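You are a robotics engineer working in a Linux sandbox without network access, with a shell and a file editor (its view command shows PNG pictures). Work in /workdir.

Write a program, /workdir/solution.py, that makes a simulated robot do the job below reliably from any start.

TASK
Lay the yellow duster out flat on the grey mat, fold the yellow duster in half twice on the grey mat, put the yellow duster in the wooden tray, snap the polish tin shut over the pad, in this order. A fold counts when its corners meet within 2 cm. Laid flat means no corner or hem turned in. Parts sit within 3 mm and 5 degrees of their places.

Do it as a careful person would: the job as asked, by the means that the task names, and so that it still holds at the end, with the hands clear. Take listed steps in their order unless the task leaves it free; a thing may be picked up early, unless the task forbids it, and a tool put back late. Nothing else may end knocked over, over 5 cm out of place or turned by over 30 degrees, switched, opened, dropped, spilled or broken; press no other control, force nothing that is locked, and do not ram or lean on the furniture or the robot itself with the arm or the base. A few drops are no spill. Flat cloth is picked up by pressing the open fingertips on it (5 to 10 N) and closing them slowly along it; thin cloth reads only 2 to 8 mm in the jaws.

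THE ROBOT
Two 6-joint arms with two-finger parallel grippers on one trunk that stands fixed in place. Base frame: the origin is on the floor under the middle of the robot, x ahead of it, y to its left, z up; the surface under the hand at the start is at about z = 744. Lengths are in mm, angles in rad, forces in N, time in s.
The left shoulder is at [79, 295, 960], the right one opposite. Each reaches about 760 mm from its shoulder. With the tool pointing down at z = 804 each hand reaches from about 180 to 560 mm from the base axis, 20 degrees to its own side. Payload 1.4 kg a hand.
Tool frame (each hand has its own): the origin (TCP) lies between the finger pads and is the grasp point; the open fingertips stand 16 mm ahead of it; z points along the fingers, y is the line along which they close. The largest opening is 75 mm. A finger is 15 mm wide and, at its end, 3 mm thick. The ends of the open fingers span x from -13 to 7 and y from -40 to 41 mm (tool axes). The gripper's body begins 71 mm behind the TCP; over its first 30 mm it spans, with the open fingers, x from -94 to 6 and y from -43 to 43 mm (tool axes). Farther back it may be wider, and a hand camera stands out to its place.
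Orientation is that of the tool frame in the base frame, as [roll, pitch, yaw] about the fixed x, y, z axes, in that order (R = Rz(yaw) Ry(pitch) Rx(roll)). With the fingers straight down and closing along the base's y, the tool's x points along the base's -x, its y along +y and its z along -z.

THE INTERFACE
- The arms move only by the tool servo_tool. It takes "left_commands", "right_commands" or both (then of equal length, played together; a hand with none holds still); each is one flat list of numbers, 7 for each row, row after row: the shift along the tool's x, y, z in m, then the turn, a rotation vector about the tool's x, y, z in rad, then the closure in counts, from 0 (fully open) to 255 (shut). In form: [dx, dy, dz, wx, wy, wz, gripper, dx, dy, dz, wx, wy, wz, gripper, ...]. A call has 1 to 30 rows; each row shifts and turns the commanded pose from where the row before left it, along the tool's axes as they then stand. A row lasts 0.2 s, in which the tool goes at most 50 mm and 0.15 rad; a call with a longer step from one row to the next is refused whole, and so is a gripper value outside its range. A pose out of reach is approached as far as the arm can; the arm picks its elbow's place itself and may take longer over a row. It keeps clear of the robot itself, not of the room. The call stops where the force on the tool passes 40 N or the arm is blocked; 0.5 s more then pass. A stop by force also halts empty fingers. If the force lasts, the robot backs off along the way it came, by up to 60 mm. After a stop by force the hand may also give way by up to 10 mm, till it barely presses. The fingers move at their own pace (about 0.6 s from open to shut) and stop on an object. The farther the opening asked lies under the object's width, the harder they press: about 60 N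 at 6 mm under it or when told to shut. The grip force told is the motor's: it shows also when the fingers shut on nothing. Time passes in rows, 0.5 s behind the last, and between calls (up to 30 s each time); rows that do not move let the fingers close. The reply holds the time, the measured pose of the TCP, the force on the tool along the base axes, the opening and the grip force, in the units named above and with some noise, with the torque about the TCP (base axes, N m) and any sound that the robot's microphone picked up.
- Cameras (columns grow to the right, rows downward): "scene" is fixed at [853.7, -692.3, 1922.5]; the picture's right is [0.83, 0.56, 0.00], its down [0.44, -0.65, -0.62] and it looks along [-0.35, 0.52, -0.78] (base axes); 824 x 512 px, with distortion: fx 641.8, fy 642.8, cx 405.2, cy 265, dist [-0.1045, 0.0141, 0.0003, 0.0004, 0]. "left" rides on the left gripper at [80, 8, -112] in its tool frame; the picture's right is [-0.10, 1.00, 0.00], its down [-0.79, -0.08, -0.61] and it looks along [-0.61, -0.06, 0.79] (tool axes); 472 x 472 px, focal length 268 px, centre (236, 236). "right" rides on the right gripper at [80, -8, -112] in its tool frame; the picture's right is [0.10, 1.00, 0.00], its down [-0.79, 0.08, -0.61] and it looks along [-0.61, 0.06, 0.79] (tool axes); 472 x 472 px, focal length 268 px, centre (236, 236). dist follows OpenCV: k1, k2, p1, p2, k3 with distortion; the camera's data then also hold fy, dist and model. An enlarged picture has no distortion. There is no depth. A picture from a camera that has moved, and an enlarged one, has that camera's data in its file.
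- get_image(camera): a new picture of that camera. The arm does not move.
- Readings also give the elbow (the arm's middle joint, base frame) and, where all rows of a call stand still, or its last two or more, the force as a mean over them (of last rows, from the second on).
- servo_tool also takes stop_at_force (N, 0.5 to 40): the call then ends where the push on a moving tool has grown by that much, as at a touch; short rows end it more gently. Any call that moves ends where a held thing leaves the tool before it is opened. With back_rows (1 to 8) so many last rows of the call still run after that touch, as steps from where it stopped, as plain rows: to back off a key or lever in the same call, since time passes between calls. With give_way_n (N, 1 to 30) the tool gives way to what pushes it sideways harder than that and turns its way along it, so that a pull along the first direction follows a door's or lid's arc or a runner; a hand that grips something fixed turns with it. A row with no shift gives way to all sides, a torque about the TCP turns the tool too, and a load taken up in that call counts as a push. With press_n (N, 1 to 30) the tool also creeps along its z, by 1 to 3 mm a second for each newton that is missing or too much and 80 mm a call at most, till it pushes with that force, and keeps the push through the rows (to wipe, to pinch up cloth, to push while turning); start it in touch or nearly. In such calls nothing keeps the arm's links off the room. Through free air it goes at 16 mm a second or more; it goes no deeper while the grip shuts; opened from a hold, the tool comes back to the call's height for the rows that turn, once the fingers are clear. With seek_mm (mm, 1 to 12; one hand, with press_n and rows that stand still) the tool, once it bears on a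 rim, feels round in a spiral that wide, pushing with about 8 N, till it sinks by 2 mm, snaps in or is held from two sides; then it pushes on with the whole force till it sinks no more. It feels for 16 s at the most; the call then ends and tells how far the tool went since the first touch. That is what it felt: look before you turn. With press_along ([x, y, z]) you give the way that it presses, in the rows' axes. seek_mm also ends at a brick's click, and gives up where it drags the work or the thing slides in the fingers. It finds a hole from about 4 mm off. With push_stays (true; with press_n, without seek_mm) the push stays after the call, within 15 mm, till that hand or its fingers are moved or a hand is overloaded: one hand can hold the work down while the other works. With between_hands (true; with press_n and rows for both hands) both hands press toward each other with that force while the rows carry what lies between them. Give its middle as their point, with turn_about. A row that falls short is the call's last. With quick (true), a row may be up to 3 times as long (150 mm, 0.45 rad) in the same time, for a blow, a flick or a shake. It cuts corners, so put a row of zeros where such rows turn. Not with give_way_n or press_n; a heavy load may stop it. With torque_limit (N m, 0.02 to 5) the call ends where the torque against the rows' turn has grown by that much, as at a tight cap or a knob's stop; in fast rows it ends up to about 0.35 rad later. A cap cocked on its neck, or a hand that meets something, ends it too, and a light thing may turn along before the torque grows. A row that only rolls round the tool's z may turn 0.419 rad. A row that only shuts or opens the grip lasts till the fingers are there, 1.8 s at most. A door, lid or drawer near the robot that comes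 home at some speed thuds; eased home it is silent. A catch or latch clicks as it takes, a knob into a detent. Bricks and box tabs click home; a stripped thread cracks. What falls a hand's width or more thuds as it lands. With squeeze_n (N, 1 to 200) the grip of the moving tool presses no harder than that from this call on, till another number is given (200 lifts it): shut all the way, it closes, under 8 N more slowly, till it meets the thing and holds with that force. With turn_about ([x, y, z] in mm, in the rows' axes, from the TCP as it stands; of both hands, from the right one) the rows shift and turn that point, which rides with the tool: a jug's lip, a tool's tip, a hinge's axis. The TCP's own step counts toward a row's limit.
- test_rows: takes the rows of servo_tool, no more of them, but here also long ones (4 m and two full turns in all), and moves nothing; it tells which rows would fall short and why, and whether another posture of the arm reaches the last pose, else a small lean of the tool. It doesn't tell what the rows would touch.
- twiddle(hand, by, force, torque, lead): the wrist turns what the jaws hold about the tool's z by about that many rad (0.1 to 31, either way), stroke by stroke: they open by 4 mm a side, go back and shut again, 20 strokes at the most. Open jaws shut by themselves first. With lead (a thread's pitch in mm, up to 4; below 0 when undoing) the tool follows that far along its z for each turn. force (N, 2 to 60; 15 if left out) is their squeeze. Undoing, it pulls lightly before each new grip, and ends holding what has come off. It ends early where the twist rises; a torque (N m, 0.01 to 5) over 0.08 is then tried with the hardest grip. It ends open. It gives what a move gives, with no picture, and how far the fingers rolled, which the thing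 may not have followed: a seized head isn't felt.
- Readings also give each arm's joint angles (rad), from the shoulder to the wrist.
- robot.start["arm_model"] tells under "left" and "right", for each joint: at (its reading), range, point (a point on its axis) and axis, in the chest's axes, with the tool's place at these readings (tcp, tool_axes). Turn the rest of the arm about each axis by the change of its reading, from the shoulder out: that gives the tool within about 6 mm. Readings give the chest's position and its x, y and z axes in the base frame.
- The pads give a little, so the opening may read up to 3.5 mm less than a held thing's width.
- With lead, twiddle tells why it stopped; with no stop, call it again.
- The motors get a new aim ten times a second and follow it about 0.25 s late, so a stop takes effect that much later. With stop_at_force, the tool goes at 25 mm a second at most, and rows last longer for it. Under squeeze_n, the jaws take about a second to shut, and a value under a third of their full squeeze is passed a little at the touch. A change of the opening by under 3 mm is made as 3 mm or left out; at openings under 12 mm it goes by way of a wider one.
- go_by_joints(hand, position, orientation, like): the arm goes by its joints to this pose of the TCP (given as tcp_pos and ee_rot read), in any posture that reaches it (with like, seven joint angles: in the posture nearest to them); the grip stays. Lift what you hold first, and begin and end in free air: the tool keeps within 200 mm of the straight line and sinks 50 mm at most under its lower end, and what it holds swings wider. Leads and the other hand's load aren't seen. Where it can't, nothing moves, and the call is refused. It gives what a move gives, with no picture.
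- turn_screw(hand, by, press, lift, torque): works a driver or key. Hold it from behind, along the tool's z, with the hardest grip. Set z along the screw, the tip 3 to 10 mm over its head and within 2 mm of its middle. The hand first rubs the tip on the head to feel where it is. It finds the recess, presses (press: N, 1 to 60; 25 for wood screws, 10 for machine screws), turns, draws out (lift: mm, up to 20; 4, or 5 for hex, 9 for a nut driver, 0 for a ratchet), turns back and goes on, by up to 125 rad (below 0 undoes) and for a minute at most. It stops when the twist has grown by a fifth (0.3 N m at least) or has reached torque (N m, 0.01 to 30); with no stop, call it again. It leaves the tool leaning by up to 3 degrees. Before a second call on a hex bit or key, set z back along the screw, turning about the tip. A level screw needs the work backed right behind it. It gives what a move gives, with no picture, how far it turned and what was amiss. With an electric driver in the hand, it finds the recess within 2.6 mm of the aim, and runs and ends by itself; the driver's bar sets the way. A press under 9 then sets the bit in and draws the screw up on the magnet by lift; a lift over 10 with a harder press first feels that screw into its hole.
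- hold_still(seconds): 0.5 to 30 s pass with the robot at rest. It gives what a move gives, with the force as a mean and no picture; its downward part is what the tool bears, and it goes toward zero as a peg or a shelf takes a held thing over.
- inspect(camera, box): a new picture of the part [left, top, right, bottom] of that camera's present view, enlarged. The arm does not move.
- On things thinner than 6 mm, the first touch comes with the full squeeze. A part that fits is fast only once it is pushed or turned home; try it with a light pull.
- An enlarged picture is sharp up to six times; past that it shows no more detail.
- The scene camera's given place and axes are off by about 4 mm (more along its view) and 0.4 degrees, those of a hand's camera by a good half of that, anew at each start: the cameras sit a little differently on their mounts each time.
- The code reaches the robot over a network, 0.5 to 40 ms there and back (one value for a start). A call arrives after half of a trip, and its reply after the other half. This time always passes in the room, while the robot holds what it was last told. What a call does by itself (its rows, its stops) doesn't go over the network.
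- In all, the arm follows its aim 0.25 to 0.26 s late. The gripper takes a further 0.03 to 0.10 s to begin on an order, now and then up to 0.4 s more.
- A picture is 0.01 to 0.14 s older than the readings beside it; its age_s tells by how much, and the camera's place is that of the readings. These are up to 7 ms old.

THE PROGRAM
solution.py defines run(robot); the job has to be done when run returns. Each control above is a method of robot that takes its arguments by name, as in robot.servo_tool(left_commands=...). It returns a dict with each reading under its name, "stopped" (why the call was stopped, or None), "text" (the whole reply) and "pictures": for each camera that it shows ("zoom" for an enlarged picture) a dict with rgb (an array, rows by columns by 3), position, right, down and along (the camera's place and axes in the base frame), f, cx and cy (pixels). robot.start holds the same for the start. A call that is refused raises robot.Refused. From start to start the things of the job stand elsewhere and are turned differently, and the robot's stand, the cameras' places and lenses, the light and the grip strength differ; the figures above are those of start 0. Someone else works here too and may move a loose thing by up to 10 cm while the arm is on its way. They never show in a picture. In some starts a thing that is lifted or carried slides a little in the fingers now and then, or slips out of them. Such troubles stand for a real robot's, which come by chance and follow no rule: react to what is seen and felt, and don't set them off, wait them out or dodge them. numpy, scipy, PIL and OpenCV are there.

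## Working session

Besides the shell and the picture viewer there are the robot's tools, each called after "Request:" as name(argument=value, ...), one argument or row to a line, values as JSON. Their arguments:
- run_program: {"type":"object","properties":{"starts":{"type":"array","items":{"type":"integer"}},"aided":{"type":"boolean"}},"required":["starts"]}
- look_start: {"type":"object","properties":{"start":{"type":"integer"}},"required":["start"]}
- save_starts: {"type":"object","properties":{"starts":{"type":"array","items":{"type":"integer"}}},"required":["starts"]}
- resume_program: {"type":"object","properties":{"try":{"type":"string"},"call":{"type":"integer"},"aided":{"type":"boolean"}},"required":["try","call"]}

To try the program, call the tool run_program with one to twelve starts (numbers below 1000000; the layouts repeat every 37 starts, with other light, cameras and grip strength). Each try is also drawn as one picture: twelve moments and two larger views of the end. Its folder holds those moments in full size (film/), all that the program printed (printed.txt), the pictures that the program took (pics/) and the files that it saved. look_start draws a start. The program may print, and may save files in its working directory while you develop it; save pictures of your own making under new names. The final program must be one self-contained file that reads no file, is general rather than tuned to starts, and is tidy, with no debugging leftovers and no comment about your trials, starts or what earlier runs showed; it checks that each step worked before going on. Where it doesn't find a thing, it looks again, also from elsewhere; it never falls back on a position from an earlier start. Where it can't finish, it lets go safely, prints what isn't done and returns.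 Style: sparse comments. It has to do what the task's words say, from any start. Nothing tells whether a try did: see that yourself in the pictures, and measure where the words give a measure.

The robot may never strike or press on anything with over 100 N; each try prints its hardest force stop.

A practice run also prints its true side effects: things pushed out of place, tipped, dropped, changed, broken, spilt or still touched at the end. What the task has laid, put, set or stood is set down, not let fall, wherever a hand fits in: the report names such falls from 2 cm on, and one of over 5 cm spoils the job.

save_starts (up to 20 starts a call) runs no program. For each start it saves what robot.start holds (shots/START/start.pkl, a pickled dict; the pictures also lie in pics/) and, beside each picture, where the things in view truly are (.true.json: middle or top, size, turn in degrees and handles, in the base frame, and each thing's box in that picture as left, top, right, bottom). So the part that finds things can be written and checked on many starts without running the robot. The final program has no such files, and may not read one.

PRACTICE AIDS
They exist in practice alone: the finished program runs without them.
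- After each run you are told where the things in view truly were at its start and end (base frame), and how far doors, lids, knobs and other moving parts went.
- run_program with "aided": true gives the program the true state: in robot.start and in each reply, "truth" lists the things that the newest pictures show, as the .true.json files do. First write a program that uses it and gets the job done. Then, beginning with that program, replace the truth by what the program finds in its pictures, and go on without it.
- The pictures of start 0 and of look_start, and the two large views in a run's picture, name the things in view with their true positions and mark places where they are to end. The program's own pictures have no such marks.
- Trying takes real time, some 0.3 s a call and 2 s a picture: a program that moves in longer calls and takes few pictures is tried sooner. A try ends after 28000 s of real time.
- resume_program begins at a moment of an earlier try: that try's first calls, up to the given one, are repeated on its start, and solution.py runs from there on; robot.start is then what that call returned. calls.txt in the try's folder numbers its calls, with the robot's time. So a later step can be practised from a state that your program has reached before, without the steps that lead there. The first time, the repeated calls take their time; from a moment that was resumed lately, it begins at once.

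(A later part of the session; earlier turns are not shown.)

```bash
cd /workdir && sed -n 331,622p src/60_duster.py; cat src/80_run.py
```

```text
        (x, y), near = work.local(spot), max(self.front, 330) + 110
        stops = [(x, y - 20, 200), (near, y - 70, 420), (near, self.mat_y + 130, 420), (near, self.mat_y + 90, 200),
                 (near, self.mat_y - 40, 70), (near, self.mat_y - 50, 14)]
        self.hands.carry({LEFT: (vec(0, 0), tool(work.yaw))}, stops)
        self.hands.let_go([LEFT])
        self.folded = False

    # folding

    def take_middles(self, sides, outline):
        """Pinches each hand's side halfway between its near and far corner, anew if the cloth gathers unevenly."""
        hands = self.hands

        def pinch(hand, near, far):
            out = unit(near - far)
            return even_pinch((near + far) / 2 + SIDEWAYS[hand] * MIDDLE_INSET * across(out), out, FACING[hand])

        def lopsided(hand, seen):
            near, far = sides[hand]
            found = [seen.corner_near(corner + 15 * way * unit(far - near), 28) for corner, way in ((near, 1), (far, -1))]
            note('LOPSIDED', hand, *[None if corner is None else float(norm(corner - self.rig.tip(hand)[:2])) for corner in found], measure(), self.rig.tip(hand))
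            return self.rig.gap(hand) > 6 or all(corner is not None for corner in found) and np.ptp(
                np.linalg.norm(found - self.rig.tip(hand)[:2], axis=1)) > 14

        poses, waiting = hands.poses_for({hand: pinch(hand, *sides[hand]) for hand in HANDS}), HANDS
        self.approach(poses, outline, 140)
        for again in (True, False):
            for hand in waiting:
                aim = pinch(hand, *self.corners_seen(hand, *sides[hand]))
                hands.grasp(hand, lambda _: aim)
            seen = again and self.look(SCENE, *HANDS)
            waiting = [hand for hand in HANDS if again and lopsided(hand, seen)]
            if waiting:
                hands.smooth_out(waiting, even=True)
                hands.hover({hand: poses[hand] for hand in waiting}, 140)

    def fold_once(self, outline):
        """Lifts the duster by the middles of its sides and trails both halves away from the crease."""
        hands, work = self.hands, self.bench.work
        flat = Rectangle(outline, work)
        note('FLAT', *flatness(self, outline))
        self.flat = true('yellow duster') #dev
        self.take_middles({LEFT: flat.corners[[0, 3]], RIGHT: flat.corners[[1, 2]]}, outline)
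        hands.lift(HANDS, 200)
        stance = self.square_stance(SIDE - 2 * MIDDLE_INSET + 5)
        crease, y = max(self.near + 16, 300), np.clip(-205, self.mat_y - 62, self.mat_y + 62)
        hands.carry(stance, [(crease + 280, y, 200)], rest=3)
        snap(self, 'half')
        stops = [(265, 160), (205, 130), (60, 40), (30, 16), (16, 7)]
        hands.carry(stance, [(crease + x, y, height) for x, height in stops], step=36)
        hands.let_go(HANDS, 30, 14)
        self.folded = True
        outline = self.survey(crease + 85 - self.front)
        strip = Rectangle(outline, work)
        note('STRIP', 'lengths', strip.lengths, 'dent', float(strip.dent), 'flat was', flat.lengths, measure())
        if strip.dent > 14 or abs(strip.lengths - [flat.width, flat.depth / 2] * 2).max() > 14:
            raise Setback('the first fold is not neat')
        return outline

    def fold_twice(self, outline):
        """Takes the strip's left corners, draws it toward them and lays them on its right corners."""
        rig, hands, work = self.rig, self.hands, self.bench.work
        strip = Rectangle(outline, work)
        frame, bite = Frame((0, 0), strip.yaw), 29
        layers(self.flat)

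        def pinch(hand, corner):
            if hand == LEFT:
                return Pinch(corner + frame.world((18, -23)), toward(strip.yaw + 2.21), 41,
                             play=0.2, facing=strip.yaw - 2.5, thickness=3)
            return Pinch(corner + frame.world((-17, -bite)), toward(strip.yaw + 1.72), bite + 10,
                         play=0.05, facing=strip.yaw + 0.15, thickness=3)

        def take(hand, index):
            hands.grasp(hand, lambda _: pinch(hand, self.look(SCENE, hand).corner(strip.corners[index], strip.inward(index))))

        def held(*attitudes):
            return {hand: from_attitude(vec(*work.world((x, y)), work.yaw + azimuth))
                    for hand, (x, y, azimuth) in zip(HANDS, attitudes)}

        def carry(tips, attitudes, stops):
            hands.carry({hand: (work.local(tips[hand]), attitudes[hand]) for hand in tips}, stops, step=36, rest=2)

        raised, low = held((-0.5, -0.56, -2.3), (0.9, -0.15, 0.3)), held((-0.45, -0.4, -2.75), (0.9, -0.1, 0.15))
        rig.go({RIGHT: (at(work.world(work.local(strip.centre) + [0, -150]), MAT_Z + 260), tool(work.yaw), None)})
        self.approach(hands.poses_for({LEFT: pinch(LEFT, strip.corners[0])}), outline, 75)
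        take(LEFT, 0)
        rig.go({LEFT: (rig.tip(LEFT) + 10 * UP, raised[LEFT], None)})
        self.approach(hands.poses_for({RIGHT: pinch(RIGHT, strip.corners[3])}), outline, 75)
        for _ in range(3):
            take(RIGHT, 3)
            peek(rig, RIGHT, 'nip')
            tips = {hand: rig.tip(hand)[:2] for hand in HANDS}
            if self.peels_both(frame):
                break
        else:
            raise Setback('the fingers do not catch both layers')
        note('CLEAR', clearance({hand: rig.pose(hand) for hand in HANDS}))
        drag = min(self.mat_y + 240, 30) - work.local(strip.centre)[1]
        tips[LEFT] = tips[LEFT] + 10 * frame.y
        carry(tips, raised, [(0, -70, 90), (0, drag / 2 - 85, 220), (0, drag - 133, 220), (0, drag - 150, 165)])
        note('CLEAR', clearance({hand: rig.pose(hand) for hand in HANDS}))
        ends, frame = self.look(SCENE).right_end(strip.yaw, strip.depth, strip.middle(1)[0] + drag * work.y)
        note('ENDS guessed', (strip.corners[[1, 2]] + drag * work.y).ravel(), 'seen', np.ravel(ends), 57.3 * (frame.yaw - strip.yaw), measure())
        tips = {hand: end + frame.world(inset) for hand, end, inset in zip(HANDS, ends, ((14, 24), (-23, bite - 1)))}
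        carry(tips, low, [(0, 125, 115), (0, 75, 60)])
        shift = self.look(RIGHT).corner(ends[1], np.array([-frame.x, frame.y])) - ends[1]
        note('ENDS shift', shift, measure())
        tips = {hand: tip + shift for hand, tip in tips.items()}
        carry(tips, low, [(0, 45, 26), (0, 0, 15)])
        rig.settle({hand: (at(tips[hand], MAT_Z + 14), None, None) for hand in HANDS})
        peek(rig, RIGHT, 'laid', half=130)
        rig.move({LEFT: [(rig.tip(LEFT) - at(10 * frame.y, -2), None, closure(22)),
                         (rig.tip(LEFT) - at(30 * frame.y, -8), None, None)]}, rows=3)
        hands.withdraw([LEFT])
        self.pin(ends[1] + shift + frame.world((-45, strip.width / 2)), frame)
        rig.move({RIGHT: [(rig.tip(RIGHT) + 3 * UP, None, closure(16)),
                          (rig.tip(RIGHT) - at(40 * frame.y, -5), None, None)]}, rows=3)
        self.iron(ends[1] + shift, frame)
        self.bench.park([LEFT])
        self.size = vec(strip.width / 2, strip.depth)
        self.check_corners(RIGHT, ends[1] + shift, frame)
        self.bench.park([RIGHT])
        self.seen_folded()

    def seen_folded(self):
        """The outline of the duster, which has to lie twice folded on the mat."""
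        self.rig.go({LEFT: self.bench.overlook(LEFT, self.look(SCENE).centre, 360)}, rest=1)
        outline = self.look(LEFT)
        pack = Rectangle(outline, self.bench.work)
        note('PACK', 'lengths', pack.lengths, 'dent', float(pack.dent), 'size', self.size, measure())
        if pack.dent > 16 or abs(pack.lengths - [*self.size] * 2).max() > 18:
            raise Setback('the second fold is not neat')
        return outline

    def peels_both(self, frame):
        """Peels the held end back; if a layer stays on the mat, the right hand puts its corner down again."""
        rig, hands = self.rig, self.hands
        tips = {hand: rig.tip(hand)[:2] for hand in HANDS}

        def lead(*stops):
            rig.go({hand: [(at(tip + y * frame.y, MAT_Z + height), None, None) for y, height in stops]
                    for hand, tip in tips.items()}, step=30, rest=1)

        lead((-22, 28), (-65, 50))
        view = rig.look(RIGHT)
        bared = Grid(Frame(rig.tip(RIGHT)[:2] + frame.world((5, 55)), frame.yaw), 18, 2).level(MAT_Z + 2)
        left = np.nanmean(view.sample(view.yellow(), bared))
        marked(view, bared, f'peel {left:.2f}')
        if left < 0.06 and hands.holds(RIGHT):
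            return True
        lead((-20, 32), (5, 18), (3, 8))
        hands.let_go([RIGHT], 30, 14)
        return False

    def pin(self, crease, frame):
        """Presses the left hand's fingertips on the folded duster just inside its crease."""
        rig, R = self.rig, from_attitude(at(-0.15 * frame.x, frame.yaw))
        rig.go({LEFT: [(at(rig.tip(LEFT), MAT_Z + 100), None, closure(2)), (at(crease, MAT_Z + 90), R, None)]}, rest=1)
        along, beyond = Frame(crease, frame.yaw).local(self.look(LEFT).rim).T
        edge = beyond[(abs(along) < 25) & (abs(beyond) < 25)]
        note('PIN', float(np.median(edge)) if len(edge) else None, clearance({hand: rig.pose(hand) for hand in HANDS}))
        spot = crease + frame.y * ((np.median(edge) if len(edge) else 0) - 15)
        rig.go({LEFT: [(at(spot, MAT_Z + height), R, None) for height in (50, 18)]}, step=30)
        self.bench.touch(LEFT)
        self.bench.press(LEFT, force=22, push_stays=True)

    def iron(self, corner, frame):
        """Strokes the corners of the pinned duster flat."""
        rig, bench = self.rig, self.bench
        R, start = from_attitude(vec(*frame.world((0.4, -0.2)), frame.yaw + 0.1)), at(corner + frame.world((-13, 55)), MAT_Z)
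        rig.go({RIGHT: [(rig.tip(RIGHT) + 40 * UP, None, None), (start + 55 * UP, R, closure(4)),
                        (start + 16 * UP, R, None)]}, step=30)
        note('CLEAR', clearance({hand: rig.pose(hand) for hand in HANDS}))
        bench.touch(RIGHT, 4)
        pin = rig.tip(LEFT) #dev
        bench.press(RIGHT, (rig.tip(RIGHT) - at(80 * frame.y, 0), None, None), rows=10, force=4)
        note('IRON', rig.tip(RIGHT) - start, rig.force(RIGHT), rig.force(LEFT), rig.tip(LEFT) - pin)
        rig.go({RIGHT: (rig.tip(RIGHT) + 60 * UP, None, None)})
        rig.go({LEFT: [(rig.tip(LEFT) + height * UP, None, None) for height in (14, 90)]}, step=14)

    def check_corners(self, hand, corner, frame):
        """Makes sure that the top layer's corner lies on the others."""
        rig, inward = self.rig, np.array([-frame.x, frame.y])
        pose = self.bench.peering(hand, frame, at(corner + (20, 15) @ inward, PACK_Z))
        rig.go({hand: [(at(rig.tip(hand), max(rig.tip(hand)[2], pose[0][2])), None, None), pose]}, rest=1)
        view = self.bench.sighted(hand)
        outline = Outline(self.bench.mat, [view], z=PACK_Z - 2)
        corner = outline.corner(outline.corner(corner, inward, 40), inward)
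        around = [at(corner + spot @ inward, PACK_Z) for spot in itertools.product((-20, 70), repeat=2)]
        close = rig.look(hand, rig.window(view, around))
        DBG.clear() #dev
        y = top_edge(close, corner + 6 * inward[0], *inward, PACK_Z)
        x = top_edge(close, corner + (y + 5) * inward[1], *inward[::-1], PACK_Z)
        keeps(self, hand, [view, close], Frame(corner, frame.yaw), (x, y))
        end = min(outer_edge(close, corner + way * inward[0], inward[1], PACK_Z - 3) for way in (4, 10, 16))
        side = min(outer_edge(close, corner + way * inward[1], inward[0], PACK_Z - 3) for way in (end + 4, end + 10, y + 5))
        L = layers() #dev
        note('TRIM', hand, 0, *([[]] if L is None else (L[1:] - L[0]).round().astype(int).tolist()), 'offset', vec(x - side, y - end), 'corner', corner, measure())
        if np.hypot(x - side, y - end) > 18 + self.leeway():
            raise Setback('the corners do not meet')

    # stowing

    def find_tray(self):
        bench, rig = self.bench, self.rig
        for spot in ((0, 400), (-60, 330), (40, 470)):
            rig.go({LEFT: bench.overlook(LEFT, bench.mat.world(spot), 440)}, rest=1)
            tray = self.tray_in([bench.sighted(LEFT), bench.scene_view()])
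            if tray:
                return tray
        raise Setback('the wooden tray is not in sight')

    def tray_in(self, views):
        """The tray's frame, or None. The walls that face the last camera widen its outline."""
        try:
            outline = Outline(Frame(self.bench.mat.world((0, 300)), self.bench.mat.yaw), views, View.wooden, TRAY_RIM - 3, 3)
        except Setback:
            return None
        shape = Rectangle(outline, self.bench.work)
        tray, excess = Frame(shape.centre, shape.yaw), vec(shape.depth, shape.width) - TRAY_SIDE
        note('TRAY', shape.centre, shape.lengths, float(shape.dent), tray.world(-np.sign(tray.local(views[-1].position)) * excess / 2), (true('wooden tray') or {}).get('centre'))
        if shape.lengths.min() < TRAY_SIDE - 15 or excess.max() > 40 or shape.dent > 25:
            return None
        shift = -np.sign(tray.local(views[-1].position)) * np.maximum(excess, 0) / 2
        return Frame(tray.world(shift), tray.yaw) if len(views) < 2 else tray

    def take_pack(self):
        """The right hand stands the crease up and the left one takes all layers by their faces; tells where."""
        rig, hands = self.rig, self.hands
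        outline = self.seen_folded()
        pack = Rectangle(outline, self.bench.work)
        crease = Frame(pack.corners[0], pack.yaw)

        def pose(x, y, height, lean):
            return at(crease.world((x, y)), MAT_Z + height), from_attitude(at(lean * crease.x, crease.yaw))

        def pinch(attempt):
            return Pinch(crease.world((29, -22 - 3 * attempt)), crease.y, 31 + 3 * attempt, play=0.1, gentle=True)

        rig.go({LEFT: (*pose(95, 150, 190, -0.3), closure(68))})
        close = self.approach(hands.poses_for({RIGHT: pinch(0)}), outline)
        crease = Frame(close.corner(crease.origin, pack.inward(0)), pack.yaw)
        hands.grasp(RIGHT, pinch)
        rise = [(*pose(29, y, height, lean), None) for y, height, lean in ((-28, 24, 0.3), (-42, 41, 0.7), (-55, 48, 1.05))]
        rig.go({RIGHT: rise}, step=15, rest=1)
        hands.confirm([RIGHT])
        thickness = hands.clamp(LEFT, *pose(95, -56, 12, -0.25), crease.y)
        note('CLAMP', thickness, rig.gap(LEFT), rig.gap(RIGHT), clearance({hand: rig.pose(hand) for hand in HANDS}), measure())
        held = thickness > 3.4
        if not held:
            hands.let_go([LEFT], 60)
            rig.go({RIGHT: rise[1::-1]}, step=15)
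        hands.let_go([RIGHT], 16)
        self.bench.park([RIGHT])
        if not held:
            raise Setback('the fingers do not catch all layers')
        return vec(95 - pack.depth / 2, pack.width / 2 - 56)

    def stow(self):
        """Trails the folded duster over the tray's rim."""
        rig, hands = self.rig, self.hands
        tray = self.find_tray()
        x, end = tried(3, self.take_pack, hands.give_back)
        seen = self.tray_in([self.bench.scene_view()])
        if seen and norm(seen.origin - tray.origin) > 14:
            tray = seen
        lag, start = tray.local(rig.tip(LEFT)) - (x, 0)
        stops = [(0.8, start + 25, 22), (0.35, -185, 38), (-0.15, -150, 46), (-0.1, -100, 50), (-0.05, -60, 45), (0, -20, 32),
                 (0, 15, 24), (0, end + 4, 14)]
        rig.go({LEFT: [(at(tray.world((x + share * lag, max(y, start))), MAT_Z + height), tool(tray.yaw), None)
                       for share, y, height in stops]}, step=24)
        hands.confirm([LEFT])
        hands.let_go([LEFT], 56, 20)
        pack = self.stowed(tray)
        self.check_corners(LEFT, pack.corners[2], Frame((0, 0), pack.yaw))

    def stowed(self, tray):
        """The folded duster's shape, which has to lie within the tray."""
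        self.rig.go({LEFT: self.bench.overlook(LEFT, tray.origin, 380)}, rest=1)
        outline = self.look(LEFT)
        tray = self.tray_in(outline.views) or tray
        pack = Rectangle(outline, tray)
        note('STOWED', 'lengths', pack.lengths, 'dent', float(pack.dent), 'reach', tray.local(outline.rim).min(0), tray.local(outline.rim).max(0), 'yaw', 57.3 * (pack.yaw - tray.yaw), 'size', self.size, measure())
        closeup(self, outline)
        if abs(tray.local(outline.rim)).max() > TRAY_SIDE / 2 + 3:
            raise Setback('the duster does not lie within the tray')
        if pack.dent > 20 or abs(pack.lengths - [*self.size] * 2).max() > 30:
            raise Setback('the duster has come out of its folds')
        return pack


# ---------------------------------------------------------------- the job

class Job:
    STEPS = ('laying the duster out', 'folding it', 'putting it in the tray', 'putting the pad in the tin',
             'snapping the tin shut')

    def __init__(self, robot):
        self.bench, self.done = Bench(robot), 0

    def get_ready(self):
        self.bench.find_mat()
        self.bench.calibrate()

    def do_duster(self):
        duster = Duster(self.bench)

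        def whole():
            self.done = 0
            outline = duster.spread()
            self.done = 1
            duster.fold_twice(duster.fold_once(outline))
            self.done = 2
            duster.stow()
            self.done = 3

        tried(12, whole, duster.hands.give_back)

    def do_tin(self):
        tin = Tin(self.bench)
        self.bench.park([RIGHT])
        for step in (tin.put_pad, tin.put_lid):
            tried(5, step, tin.give_back)
            self.done += 1


def run(robot):
    job = Job(robot)
    try:
        tried(2, job.get_ready, job.bench.park)
        job.do_duster()
        job.do_tin()
        print('Done.')
    except (Setback, DeadEnd, robot.Refused) as trouble:
        print(f'Not done: {", ".join(Job.STEPS[job.done:])} ({trouble}).')
    with contextlib.suppress(Setback, robot.Refused):
        job.bench.park()
```

```bash
cd /workdir && cat src/20_rig.py src/40_bench.py
```

```text
# ---------------------------------------------------------------- the robot

def box(xs, ys, zs):
    return np.array(list(itertools.product(xs, ys, zs)), float)


def closure(gap):
    return 255 * (1 - gap / FULL_GAP)


SHUT, OPEN = 255.0, 0.0
TRUNK_PLATE = box((-30, 175), (-410, 410), (805, 860))
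HAND_BODY = box((-100, 10), (-66, 66), (-62, -200))
PALM = box((-94, 6), (-43, 43), (-71,))
HAND_CAMERA = box((0, 105), (-32, 32), (-92, -150))
FINGER = np.vstack([box((-14, 8), (-1, 5), (18,)), box((-50, 8), (-1, 28), (-62,))])
EYE = vec(80, 0, -112)
WALLS = vec(450, 664)


class Rig:
    """The robot, with its readings corrected by what the cameras showed."""

    def __init__(self, robot):
        self.robot, self.state = robot, robot.start
        self.errors = {hand: np.zeros(15) for hand in HANDS}
        self.scene_error, self.mat, self.jolts = np.zeros(6), None, 0
        self.scene = View(robot.start['pictures'].get(SCENE) or self.picture(SCENE))
        self.grip = {hand: SHUT if self.state[hand + '_grasp_force'] > 5 else closure(self.gap(hand))
                     for hand in HANDS}

    def gap(self, hand):
        return float(np.clip(self.state[hand + '_finger_gap'], 0, FULL_GAP))

    def force(self, hand):
        return np.array(self.state[hand + '_contact_force'], float)

    def torque(self, hand):
        return np.array(self.state[hand + '_torque'], float)

    def reading(self, hand):
        R = Rotation.from_euler('xyz', self.state[hand + '_ee_rot']).as_matrix()
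        return self.state[hand + '_tcp_pos'] + R @ TIP, R

    def pose(self, hand):
        tip, R = with_offsets(hand, *self.reading(hand), self.errors[hand][:6])
        return tip + self.errors[hand][6:9], R

    def tip(self, hand):
        return self.pose(hand)[0]

    def as_read(self, hand, tip, R):
        return with_offsets(hand, tip - self.errors[hand][6:9], R, -self.errors[hand][:6])

    def reaches(self, hand, tip, R, margin=0.05):
        parts = tip + (np.vstack([EYE, PALM]) - TIP) @ R.T
        if ((parts[:, 0] < [208] + [186] * len(PALM)) & (parts[:, 2] < 895)).any() or posture(hand, tip, R)[2] < 0:
            return False
        return posture(hand, *self.as_read(hand, tip, R))[2] > margin

    def fits(self, hand, tip, R, margin=0.05, leeway=0):
        """Whether the arm reaches the pose and keeps off the walls behind the table and at its left."""
        parts = tip + (np.vstack([HAND_BODY, HAND_CAMERA]) - TIP) @ R.T
        farthest = np.vstack([self.mat.local(parts), self.mat.local(posture(hand, tip, R)[0][3]) + 62])
        return (farthest < WALLS + leeway).all() and self.reaches(hand, tip, R, margin)

    def leaned(self, hand, tip, R, margin=0.05):
        """R, leaned away from the shoulder as far as it takes to reach the tip."""
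        axis = at(-across(toward(bearing(hand, tip))), 0)
        for angle in np.arange(0, 1.7, 0.025):
            if self.reaches(hand, tip, turn(axis * angle) @ R, margin):
                return turn(axis * angle) @ R
        return R

    def course(self, goals, step, rows, pace):
        """For each hand the (tip, R, grip) that lead through its goals in short steps."""
        paths = {hand: [(*self.pose(hand), self.grip[hand])] for hand in goals}
        for stage in range(max(map(len, goals.values()))):
            legs, count = {}, rows
            for hand, path in paths.items():
                goal = goals[hand][stage] if stage < len(goals[hand]) else (None, None, None)
                tip, R, grip = (old if new is None else new for old, new in zip(path[-1], goal))
                moves = goal[0] is not None or goal[1] is not None
                start = attitude(hand, *path[-1][:2])
                spin = attitude(hand, tip, self.leaned(hand, tip, R) if moves else R) - start
                legs[hand] = (path[-1][0], start, path[-1][2], tip - path[-1][0], spin, grip - path[-1][2], moves)
                count = max(count, int(np.ceil(max(norm(tip - path[-1][0]) / step, norm(spin) / 0.13) / pace)))
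            for hand, (tip, start, grip, shift, spin, squeeze, moves) in legs.items():
                for share in np.arange(1, count + 1) / count:
                    there, turned = tip + shift * share, from_attitude(start + spin * share)
                    paths[hand].append((there, self.leaned(hand, there, turned, 0.02) if moves else turned,
                                        grip + squeeze * share))
        return paths

    def move(self, goals, step=42, rows=1, rest=0, **options):
        """Takes each hand through its (tip, R, grip) goals; None keeps a part as it is."""
        goals = {hand: goal if isinstance(goal, list) else [goal] for hand, goal in goals.items()}
        pace = 3 if options.get('quick') else 1
        paths = self.course(goals, step, rows, pace)
        for hand, path in paths.items():
            if min(posture(hand, tip, R)[2] for tip, R, _ in path) < -0.2:
                raise Setback(f'the way is out of the {hand} arm\'s reach')
        read = [[(*self.as_read(hand, tip, R), grip) for tip, R, grip in path] for hand, path in paths.items()]
        commands = []
        for before, after in itertools.pairwise(zip(*read)):
            legs = [(R0, tip1 - R1 @ TIP - tip0 + R0 @ TIP, turn_between(R0, R1), np.clip(grip, 0, 255))
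                    for (tip0, R0, _), (tip1, R1, grip) in zip(before, after)]
            size = max(max(norm(shift) / 49, norm(spin) / 0.148) for _, shift, spin, _ in legs)
            parts = max(1, int(np.ceil(size / pace)))
            for part in range(parts):
                commands.append([[*(shift @ R @ turn(spin * part / parts) / parts / 1000), *(spin / parts), grip]
                                 for R, shift, spin, grip in legs])
        commands += [[[0] * 6 + row[6:] for row in commands[-1]]] * rest
        for first in range(0, len(commands), 30):
            batch = np.round(commands[first:first + 30], 6)
            self.state = self.robot.servo_tool(
                **{hand + '_commands': batch[:, i].ravel().tolist() for i, hand in enumerate(goals)}, **options)
            self.grip.update(zip(goals, batch[-1, :, 6]))
            if self.state['stopped']:
                break
        return self.state['stopped']

    def go(self, goals, **options):
        """A move through free air; it has to arrive."""
        goals = {hand: goal if isinstance(goal, list) else [goal] for hand, goal in goals.items()}
        ends = {hand: goal[-1][0] for hand, goal in goals.items() if goal[-1][0] is not None}
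        for _ in range(3):
            stopped = self.move(goals, **options)
            if not stopped and all(norm(self.tip(hand) - end) < 30 for hand, end in ends.items()):
                return
            shut = [hand for hand in goals if self.grip[hand] > 250]
            if 'left the tool' in (stopped or '') and any(self.gap(hand) < 1 for hand in shut):
                raise Setback('something slipped out of the fingers')
            if 'passed its limit' in (stopped or ''):
                self.jolts += 1
                break
            goals = {hand: self.remaining(hand, goal) for hand, goal in goals.items()}
        raise Setback('the arm was stopped on its way')

    def remaining(self, hand, goal):
        placed = [i for i, (tip, _, _) in enumerate(goal) if tip is not None]
        return goal[min(placed, key=lambda i: norm(goal[i][0] - self.tip(hand)), default=0):]

    def settle(self, goals, within=1.5):
        for _ in range(3):
            if all(norm(self.tip(hand) - goal[0]) < within for hand, goal in goals.items()):
                break
            self.move(goals)

    def picture(self, camera, window=None):
        if window is None:
            return self.robot.get_image(camera=camera)['pictures'][camera]
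        return self.robot.inspect(camera=camera, box=[int(v) for v in window])['pictures']['zoom']

    def corrected(self, view, hand, reading, errors):
        tip, R = with_offsets(hand, *reading, errors[:6])
        view = view.moved(turn(reading[1] @ errors[9:12]), view.position, reading[1] @ errors[12:])
        return view.moved(R @ reading[1].T, reading[0], tip + errors[6:9] - reading[0])

    def look(self, camera, window=None):
        view = View(self.picture(camera, window))
        if camera == SCENE:
            view = view.moved(turn(self.scene_error[:3]), view.position, self.scene_error[3:])
        else:
            view = self.corrected(view, camera, self.reading(camera), self.errors[camera])
        return self.masked(view, camera)

    def masked(self, view, camera):
        """Marks where the robot itself stands in the picture."""
        scale = view.focal[0] / 268
        view.hide(TRUNK_PLATE, 4 * scale)
        for hand in HANDS:
            tip, R = self.pose(hand)
            parts = [(FINGER + [0, self.gap(hand) / 2, 0]) * [1, side, 1] for side in (-1, 1)] + [HAND_BODY]
            for part in parts + [HAND_CAMERA] * (hand != camera):
                view.hide(tip + (part - TIP) @ R.T, scale * (7 if hand == camera else 2))
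            if hand != camera:
                cube = box(*[(-50, 50)] * 3)
                for ends in itertools.pairwise(posture(hand, tip, R)[0][:5]):
                    view.hide(np.vstack([end + cube for end in ends]), 1)
        return view

    def zoom_on(self, points): #dev
        return self.look(SCENE, self.window(self.scene, points)) #dev
 #dev
    def window(self, view, points):
        """The part of the view that holds these points."""
        pixels, size = view.project(points), view.rgb.shape[1::-1]
        low, high = np.clip(pixels.min(0), 0, np.subtract(size, 60)), np.clip(pixels.max(0), 60, size)
        return [*low, *np.maximum(high, low + 60)]

    def viewpoint(self, hand, target, height, azimuth):
        """A pose from which the hand's camera, about this high above the target, sees it clear of the fingers."""
        options = itertools.product(np.arange(-0.2, 0.9, 0.05), (0.25, 0.15, 0.05), (1, 0.9, 0.8, 0.7))
        for tilt, ahead, scale in sorted(options, key=lambda o: abs(o[0] + 0.1) - 2 * o[1] - 2 * o[2]):
            R, sight = tool(azimuth, tilt), tool(azimuth, tilt + ahead)[:, 2]
            tip = target + sight * scale * height / sight[2] - R @ (EYE - TIP)
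            if self.fits(hand, tip, R, 0.08):
                return tip, R
        raise Setback('the arm cannot look there')


# ---------------------------------------------------------------- the workplace

ARM_SPREAD = vec(*[0.03] * 6, *[6] * 3, *[0.004] * 3, *[2] * 3)
PARKED = {LEFT: (vec(330, 330, 1040), tool(0, 0.2), OPEN), RIGHT: (vec(330, -330, 1040), tool(0, 0.2), OPEN)}
STAY = (None, None, None)


class Bench:
    """The robot at the table, and where the mat lies."""

    def __init__(self, robot):
        self.rig = Rig(robot)
        self.mat = self.work = None
        self.usual = {}

    def find_mat(self):
        rig = self.rig
        for attempt in range(3):
            view = rig.masked(View(rig.picture(SCENE)), SCENE)
            rough = rough_mat(view)

            def model(x):
                return [(view.moved(turn(x[:3]), view.position, x[3:6]), Frame(rough.origin + x[6:8], rough.yaw + x[8]))]

            fit, support = fit_to_rim(model, vec(*[0.005] * 3, *[4] * 3, 30, 30, 0.1), (14, 6, 3), 0.5)
            if support >= 25:
                rig.scene_error, self.mat = fit[:6], model(fit)[0][1]
                rig.mat, self.work = self.mat, Frame((0, 0), self.mat.yaw)
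                return
            rig.go({hand: (tip + [-70, 0, 60 * attempt], R, grip) for hand, (tip, R, grip) in PARKED.items()})
        raise Setback('the grey mat is not in sight')

    def calibrate(self):
        """Learns how each arm's readings are off, from several views of the mat's edges."""
        rig = self.rig
        tours = {LEFT: [(170, 200, 300, 0.4), (-20, 250, 240, -0.3), (60, 330, 380, 0.2), (100, 150, 400, -0.3)],
                 RIGHT: [(170, -190, 300, -0.3), (-80, -220, 240, 0.4), (130, 130, 330, 0.0), (60, -150, 420, 0.2)]}
        seen = {hand: [] for hand in HANDS}
        for stops in zip(*tours.values()):
            goals = {}
            for hand, (x, y, height, swing) in zip(tours, stops):
                target = at(self.mat.world((x, y)), MAT_Z)
                goals[hand] = (*rig.viewpoint(hand, target, height, bearing(hand, target) + swing), OPEN)
            rig.move(goals, rest=1)
            for hand in HANDS:
                seen[hand].append((rig.masked(View(rig.picture(hand)), hand), rig.reading(hand)))
        for hand in HANDS:
            def model(x):
                return [(rig.corrected(view, hand, reading, x), self.mat) for view, reading in seen[hand]]

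            errors, support = fit_to_rim(model, ARM_SPREAD, (36, 16, 6, 3), 0.7)
            note('calibrated', hand, np.degrees(errors[:6]), errors[6:9], np.degrees(errors[9:12]), errors[12:], support)
            if support < 80:
                raise Setback("the mat's edges are not in sight")
            rig.errors[hand] = self.usual[hand] = errors

    def sighted(self, hand):
        """The hand's view; the mat's edges in it tell how the arm is off in this posture."""
        rig = self.rig
        view, reading = View(rig.picture(hand)), rig.reading(hand)
        view.hidden = rig.masked(rig.corrected(view, hand, reading, rig.errors[hand]), hand).hidden

        def errors(change):
            return self.usual[hand] + np.r_[change, np.zeros(6)]

        change, support = fit_to_rim(lambda x: [(rig.corrected(view, hand, reading, errors(x)), self.mat)],
                                     vec(*[0.008] * 6, *[2] * 3), (12, 4), 0.7)
        rig.errors[hand] = self.usual[hand] #dev
        before = rig.pose(hand) #dev
        rig.errors[hand] = errors(change * (support >= 20))
        note('  sighted', hand, support, rig.tip(hand) - before[0], 57.3 * before[1] @ turn_between(before[1], rig.pose(hand)[1]))
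        return rig.corrected(view, hand, reading, rig.errors[hand])

    def on_mat(self, points, margin=0):
        return (abs(self.mat.local(points)) < MAT_HALF - margin).all()

    def clears(self, tip, R):
        """Whether the hand keeps off the mat and off what stands beside it."""
        parts = tip + (np.vstack([PALM, box((-100, 10), (-66, 66), (-101, -200)), HAND_CAMERA]) - TIP) @ R.T
        side = self.mat.local(parts)[:, 1]
        return (parts[:, 2] - MAT_Z > np.select([side > MAT_HALF[1] + 15, side < -MAT_HALF[1] - 55], [36, 155], 12)).all()

    def overlook(self, hand, point, height=420):
        target = at(point, MAT_Z)
        return (*self.rig.viewpoint(hand, target, height, bearing(hand, target) / 2), OPEN)

    def scene_view(self, xs=(-300, 300), ys=(-290, 520)):
        corners = [at(self.mat.world(corner), MAT_Z) for corner in itertools.product(xs, ys)]
        return self.rig.look(SCENE, self.rig.window(self.rig.scene, corners))

    def peering(self, hand, frame, target):
        """A pose for a close, slanting view of the target from the frame's right and, if possible, its far side."""
        for ahead, azimuth, aside in itertools.product(np.arange(-0.4, 0.9, 0.15), (1.9, 1.55, 1.2, 0.85), (0, -0.25, 0.25)):
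            R, sight = tool(frame.yaw + azimuth), unit(at(ahead * frame.x + 0.55 * frame.y, -1))
            seen = R @ unit(vec(-0.22, aside, 1))
            R = turn(unit(np.cross(seen, sight)) * np.arccos(seen @ sight)) @ R
            tip = target - 235 * sight - R @ (EYE - TIP)
            if self.rig.fits(hand, tip, R, 0.08) and self.clears(tip, R):
                note('PEERING', hand, float(ahead), azimuth, aside)
                return tip, R, OPEN
        raise Setback('the arm cannot look there')

    def press(self, hand, goal=STAY, rows=5, force=8, **options):
        """Presses straight down while the rows run."""
        down = [round(float(v), 3) for v in -UP @ self.rig.pose(hand)[1]]
        return self.rig.move({hand: goal}, rows=rows, press_n=force, press_along=down, **options)

    def touch(self, hand, force=8):
        """Sinks until the fingertips bear on something, and tells at what height."""
        for _ in range(4):
            before = self.rig.tip(hand)[2]
            self.press(hand, force=force)
            if self.rig.force(hand)[2] > force / 2 or abs(self.rig.tip(hand)[2] - before) < 1:
                break
        return self.rig.tip(hand)[2]

    def park(self, hands=HANDS):
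        rig = self.rig
        rig.go({hand: [(at(rig.tip(hand), max(rig.tip(hand)[2], 900)), None, None), PARKED[hand]] for hand in hands})
```

```bash
cd /workdir && cat src/30_outline.py
```

```text
# ---------------------------------------------------------------- outlines

def filled(mask):
    contours, _ = cv2.findContours(mask.astype(np.uint8), cv2.RETR_EXTERNAL, cv2.CHAIN_APPROX_NONE)
    return cv2.drawContours(np.zeros(mask.shape, np.uint8), contours, -1, 1, cv2.FILLED) > 0


def fit_line(points):
    middle = points.mean(0)
    direction = np.linalg.svd(points - middle, full_matrices=False)[2][0]
    return middle, direction * np.sign(direction @ (points[-1] - points[0]))


def crossing(first, second):
    return first[0] + first[1] * ((second[0] - first[0]) @ across(second[1])) / (first[1] @ across(second[1]) + 1e-9)


def straight_run(points, slack=6):
    """The chord from the first point as far as the points keep to a straight line."""
    for end in range(10, len(points), 3):
        if abs((points[:end] - points[0]) @ across(unit(points[end] - points[0]))).max() > slack:
            return points[end - 3] - points[0]
    return points[-1] - points[0]


class Tip:
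    """A place on the rim; its quality tells how much it looks like one of the duster's corners."""

    def __init__(self, outline, index):
        sides = [outline.rim[(index + way * np.arange(200)) % len(outline.rim)] for way in (1, -1)]
        lines = [fit_line(side[5:26]) for side in sides]
        self.point = outline.rim[index]
        self.angle = (heading(lines[1][1]) - heading(lines[0][1])) % (2 * np.pi)
        self.inward = toward(heading(lines[0][1]) + self.angle / 2)
        self.hems = [straight_run(side) for side in sides]
        self.blunt = norm(crossing(*lines) - self.point)
        if self.blunt < 9 and abs(self.angle - np.pi / 2) < 0.45:
            self.point = crossing(*lines)
        square = np.exp(-((self.angle - np.pi / 2) / 0.35) ** 2 - (max(self.blunt - 4, 0) / 7) ** 2)
        straight = np.mean([min(norm(hem) / 120, 1) for hem in self.hems])
        self.quality = max(square * (0.4 + 0.6 * straight), float(np.interp(self.angle, (1.1, 2.6), (0.45, 0))))

    def link(self, other):
        """How likely the other tip is the next corner along one of this one's hems."""
        chord = other.point - self.point
        fits = max(np.exp(-(wrap(heading(hem) - heading(chord)) / 0.22) ** 2) * min(norm(hem) / norm(chord), 1) ** 0.5
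                   for hem in self.hems)
        return self.quality * fits * np.interp(norm(chord), (120, 320, 375, 410), (0, 1, 1, 0))


class Outline:
    """Where a thing lies: of its colour in some view and of another in none."""

    CELL = 2

    def __init__(self, frame, views, colour=View.yellow, z=MAT_Z + 2, thinnest=1):
        self.grid, self.views = Grid(frame, 560, self.CELL), views
        level = self.grid.level(z)
        seen, bare = np.zeros((2, *level.shape[:2]), bool)
        for view in views:
            thing = filled(colour(view))
            seen |= view.sample(thing, level) > 0.5
            bare |= view.sample(~thing & ~view.hidden, level) > 0.5
        mask = largest(grown(shrunk(seen & ~bare, thinnest), thinnest))
        self.mask = filled(largest(mask | seen & shrunk(grown(mask, 8), 8)))
        self.area = self.mask.sum() * self.CELL ** 2
        if self.area < 2500:
            raise Setback('it is not in sight')
        contour = max(cv2.findContours(self.mask.astype(np.uint8), cv2.RETR_EXTERNAL, cv2.CHAIN_APPROX_NONE)[0],
                      key=len)[:, 0]
        self.rim, self.sure = self.traced(contour, grown(bare, 3)[contour[:, 1], contour[:, 0]])
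        self.points = self.grid.points[self.mask]
        self.centre = self.points.mean(0)

    def traced(self, contour, sure):
        """The rim anticlockwise in steps of one cell, and where it borders on bare table."""
        rim = gaussian_filter1d(self.grid.place(contour), 1.2, axis=0, mode='wrap')
        if cv2.contourArea(rim.astype(np.float32), True) < 0:
            rim, sure = rim[::-1], sure[::-1]
        way = np.r_[0, np.cumsum(np.linalg.norm(np.diff(rim, axis=0), axis=1))]
        steps = np.arange(0, way[-1], self.CELL)
        return np.c_[np.interp(steps, way, rim[:, 0]), np.interp(steps, way, rim[:, 1])], np.interp(steps, way, sure) > 0.5

    def strayed(self, other):
        """How far most of the rim lies from the other outline's."""
        rim = self.rim[self.sure] if self.sure.any() else self.rim
        return np.median(np.linalg.norm(rim[::4, None] - other.rim, axis=2).min(1))

    def distance(self, point):
        return np.linalg.norm(self.rim - point, axis=1).min()

    def corner(self, guess, inward, reach=20):
        """The corner near the guess whose edges face against these two directions."""
        along = np.roll(self.rim, -3, 0) - np.roll(self.rim, 3, 0)
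        facing = np.c_[-along[:, 1], along[:, 0]] @ inward.T / (np.linalg.norm(along, axis=1, keepdims=True) + 1e-9)
        for _ in range(2):
            local = (self.rim - guess) @ inward.T
            on_edge = self.sure[:, None] & (facing > 0.85) & (abs(local) < reach) & (abs(local[:, ::-1] - 28) < 24)
            guess = guess + [np.median(local[on, k]) if on.sum() > 4 else 0 for k, on in enumerate(on_edge.T)] @ inward
            reach = 12
        return guess

    def right_end(self, yaw, depth, guess):
        """The near and far corner at the right end of a strip, which lies about square with the yaw, and its frame."""
        fits = []
        for frame in (Frame(guess, yaw + swing) for swing in np.arange(-0.36, 0.37, 0.02)):
            x, y = frame.local(self.rim[self.sure]).T
            x, y = x[y < y.min() + 100], y[y < y.min() + 100]
            end, (low, high) = np.median(y[y < y.min() + 12]), np.percentile(x, (8, 92))
            for near in (low, high - depth):
                support = (np.minimum.reduce([abs(x - near), abs(x - near - depth), abs(y - end)]) < 3).sum()
                fits.append((support - 0.3 * abs(near + depth / 2), frame, frame.world([(near, end), (near + depth, end)])))
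        _, frame, ends = max(fits, key=lambda fit: fit[0])
        if norm(ends.mean(0) - guess) > 90:
            raise Setback("the duster's end is not in sight")
        frame = Frame((0, 0), frame.yaw)
        return [self.corner(end, np.array([way * frame.x, frame.y])) for end, way in zip(ends, (1, -1))], frame

    def corner_near(self, guess, reach):
        """The nearest tip that is about square, or None."""
        points = [tip.point for tip in self.tips() if tip.angle < 2.1 and norm(tip.point - guess) < reach]
        return min(points, key=lambda point: norm(point - guess), default=None)

    def tips(self):
        """The places where the rim sticks out, and plain places between them."""
        ahead, behind = (np.roll(self.rim, shift, 0) - self.rim for shift in (-18, 18))
        angles = (np.arctan2(behind[:, 1], behind[:, 0]) - np.arctan2(ahead[:, 1], ahead[:, 0])) % (2 * np.pi)
        free, found = self.sure & (angles < 3.4), []
        for index in np.argsort(angles):
            if free[index]:
                found.append(Tip(self, index))
                free[np.arange(index - 20, index + 21) % len(free)] = False
        return found


class Rectangle:
    """The four straight edges that fit an outline; the corners run anticlockwise from the near left one."""

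    def __init__(self, outline, frame):
        rim = outline.rim
        corners = cv2.boxPoints(cv2.minAreaRect(rim.astype(np.float32))).astype(float)
        angles = [(heading(corner - corners.mean(0)) - frame.yaw - np.pi / 2) % (2 * np.pi) for corner in corners]
        corners = corners[np.argsort(angles)]
        for slack in (30, 12, 6):
            lines = []
            for start, end in zip(corners, np.roll(corners, -1, 0)):
                along, off = ((rim - start) @ np.c_[unit(end - start), across(unit(end - start))]).T
                near = (abs(along / norm(end - start) - 0.5) < 0.42) & (abs(off) < slack) & outline.sure
                lines.append(fit_line(rim[near]) if near.sum() > 10 else (start, unit(end - start)))
            corners = np.array([crossing(lines[i - 1], lines[i]) for i in range(4)])
        self.corners, self.centre = corners, corners.mean(0)
        self.edges = np.roll(corners, -1, 0) - corners
        self.lengths = np.linalg.norm(self.edges, axis=1)
        self.width, self.depth = self.lengths[0::2].mean(), self.lengths[1::2].mean()
        self.yaw = heading(self.edges[1] - self.edges[3])
        border = np.vstack([corner + np.outer(np.linspace(0, 1, 60), edge) for corner, edge in zip(corners, self.edges)])
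        apart = np.linalg.norm(border[:, None] - rim, axis=2)
        self.dent = max(apart.min(0)[outline.sure].max(initial=0), apart.min(1)[outline.sure[apart.argmin(1)]].max(initial=0))

    def misfit(self, first, second):
        """How far the edges are from having these two lengths in turn."""
        return min(abs(self.lengths - sides).max() for sides in ([first, second] * 2, [second, first] * 2))

    def inward(self, corner):
        """The directions of the two edges that leave a corner."""
        return np.array([unit(self.edges[corner]), across(unit(self.edges[corner]))])

    def middle(self, edge):
        """An edge's middle and the direction along it."""
        return self.corners[edge] + self.edges[edge] / 2, unit(self.edges[edge])


def best_path(gain):
    """The columns of the way down the rows that gains most, and its mean gain."""
    total, moves = np.zeros(gain.shape[1]), []
    for row in gain[::-1]:
        options = np.array([np.roll(total, -move) - 0.5 * abs(move) for move in (-1, 0, 1)])
        options[0, 0] = options[2, -1] = -np.inf
        total = options.max(0) + row
        moves.append(options.argmax(0) - 1)
    path = [total.argmax()]
    for move in moves[:0:-1]:
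        path.append(path[-1] + move[path[-1]])
    return np.array(path), total.max() / len(gain)


def top_edge(view, start, along, inward, z):
    """How far inward of the start the innermost edge runs that shows as a sharp step to a darker outside."""
    ways, depths = np.arange(0, 44, 0.5), np.arange(-14, 54, 0.5)
    points = start + ways[:, None, None] * along + depths[:, None] * inward
    points = np.dstack([points, np.full(points.shape[:2], z)])
    light = np.where(view.sample(view.hidden, points) < 0.5, view.sample(view.light, points), np.nan)
    fine, broad = (gaussian_filter(light, (1.5, width), order=(0, 1)) for width in (0.8, 3))
    step = np.nan_to_num(fine - broad)
    gain = np.clip(step / (1.5 * np.median(abs(step[:, depths > 20])) + 1e-4), -1, 5)
    places = []
    for _ in range(7):
        path, sharpness = best_path(gain)
        if sharpness < 2.4:
            break
        DBG.append((points[np.arange(len(path)), path], sharpness * (gain[np.arange(24), path[:24]].mean() > 2.2), depths[path[:6]].mean())) #dev
        if gain[np.arange(24), path[:24]].mean() > 2.2:
            places.append(depths[path[:6]].mean())
        gain[abs(np.arange(len(depths)) - path[:, None]) < 4] = -1
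    return max(places, default=0.0)


def outer_edge(view, start, inward, z):
    """How far inward of the start the duster begins."""
    depths = np.arange(-18, 40, 0.5)
    points = start + depths[:, None] * inward + np.arange(-1.5, 2)[:, None, None] * across(inward)
    bare = view.sample(~view.yellow(), np.dstack([points, np.full(points.shape[:2], z)])) > 0.5
    return depths[0] + 0.5 * np.median(bare.sum(1))
```

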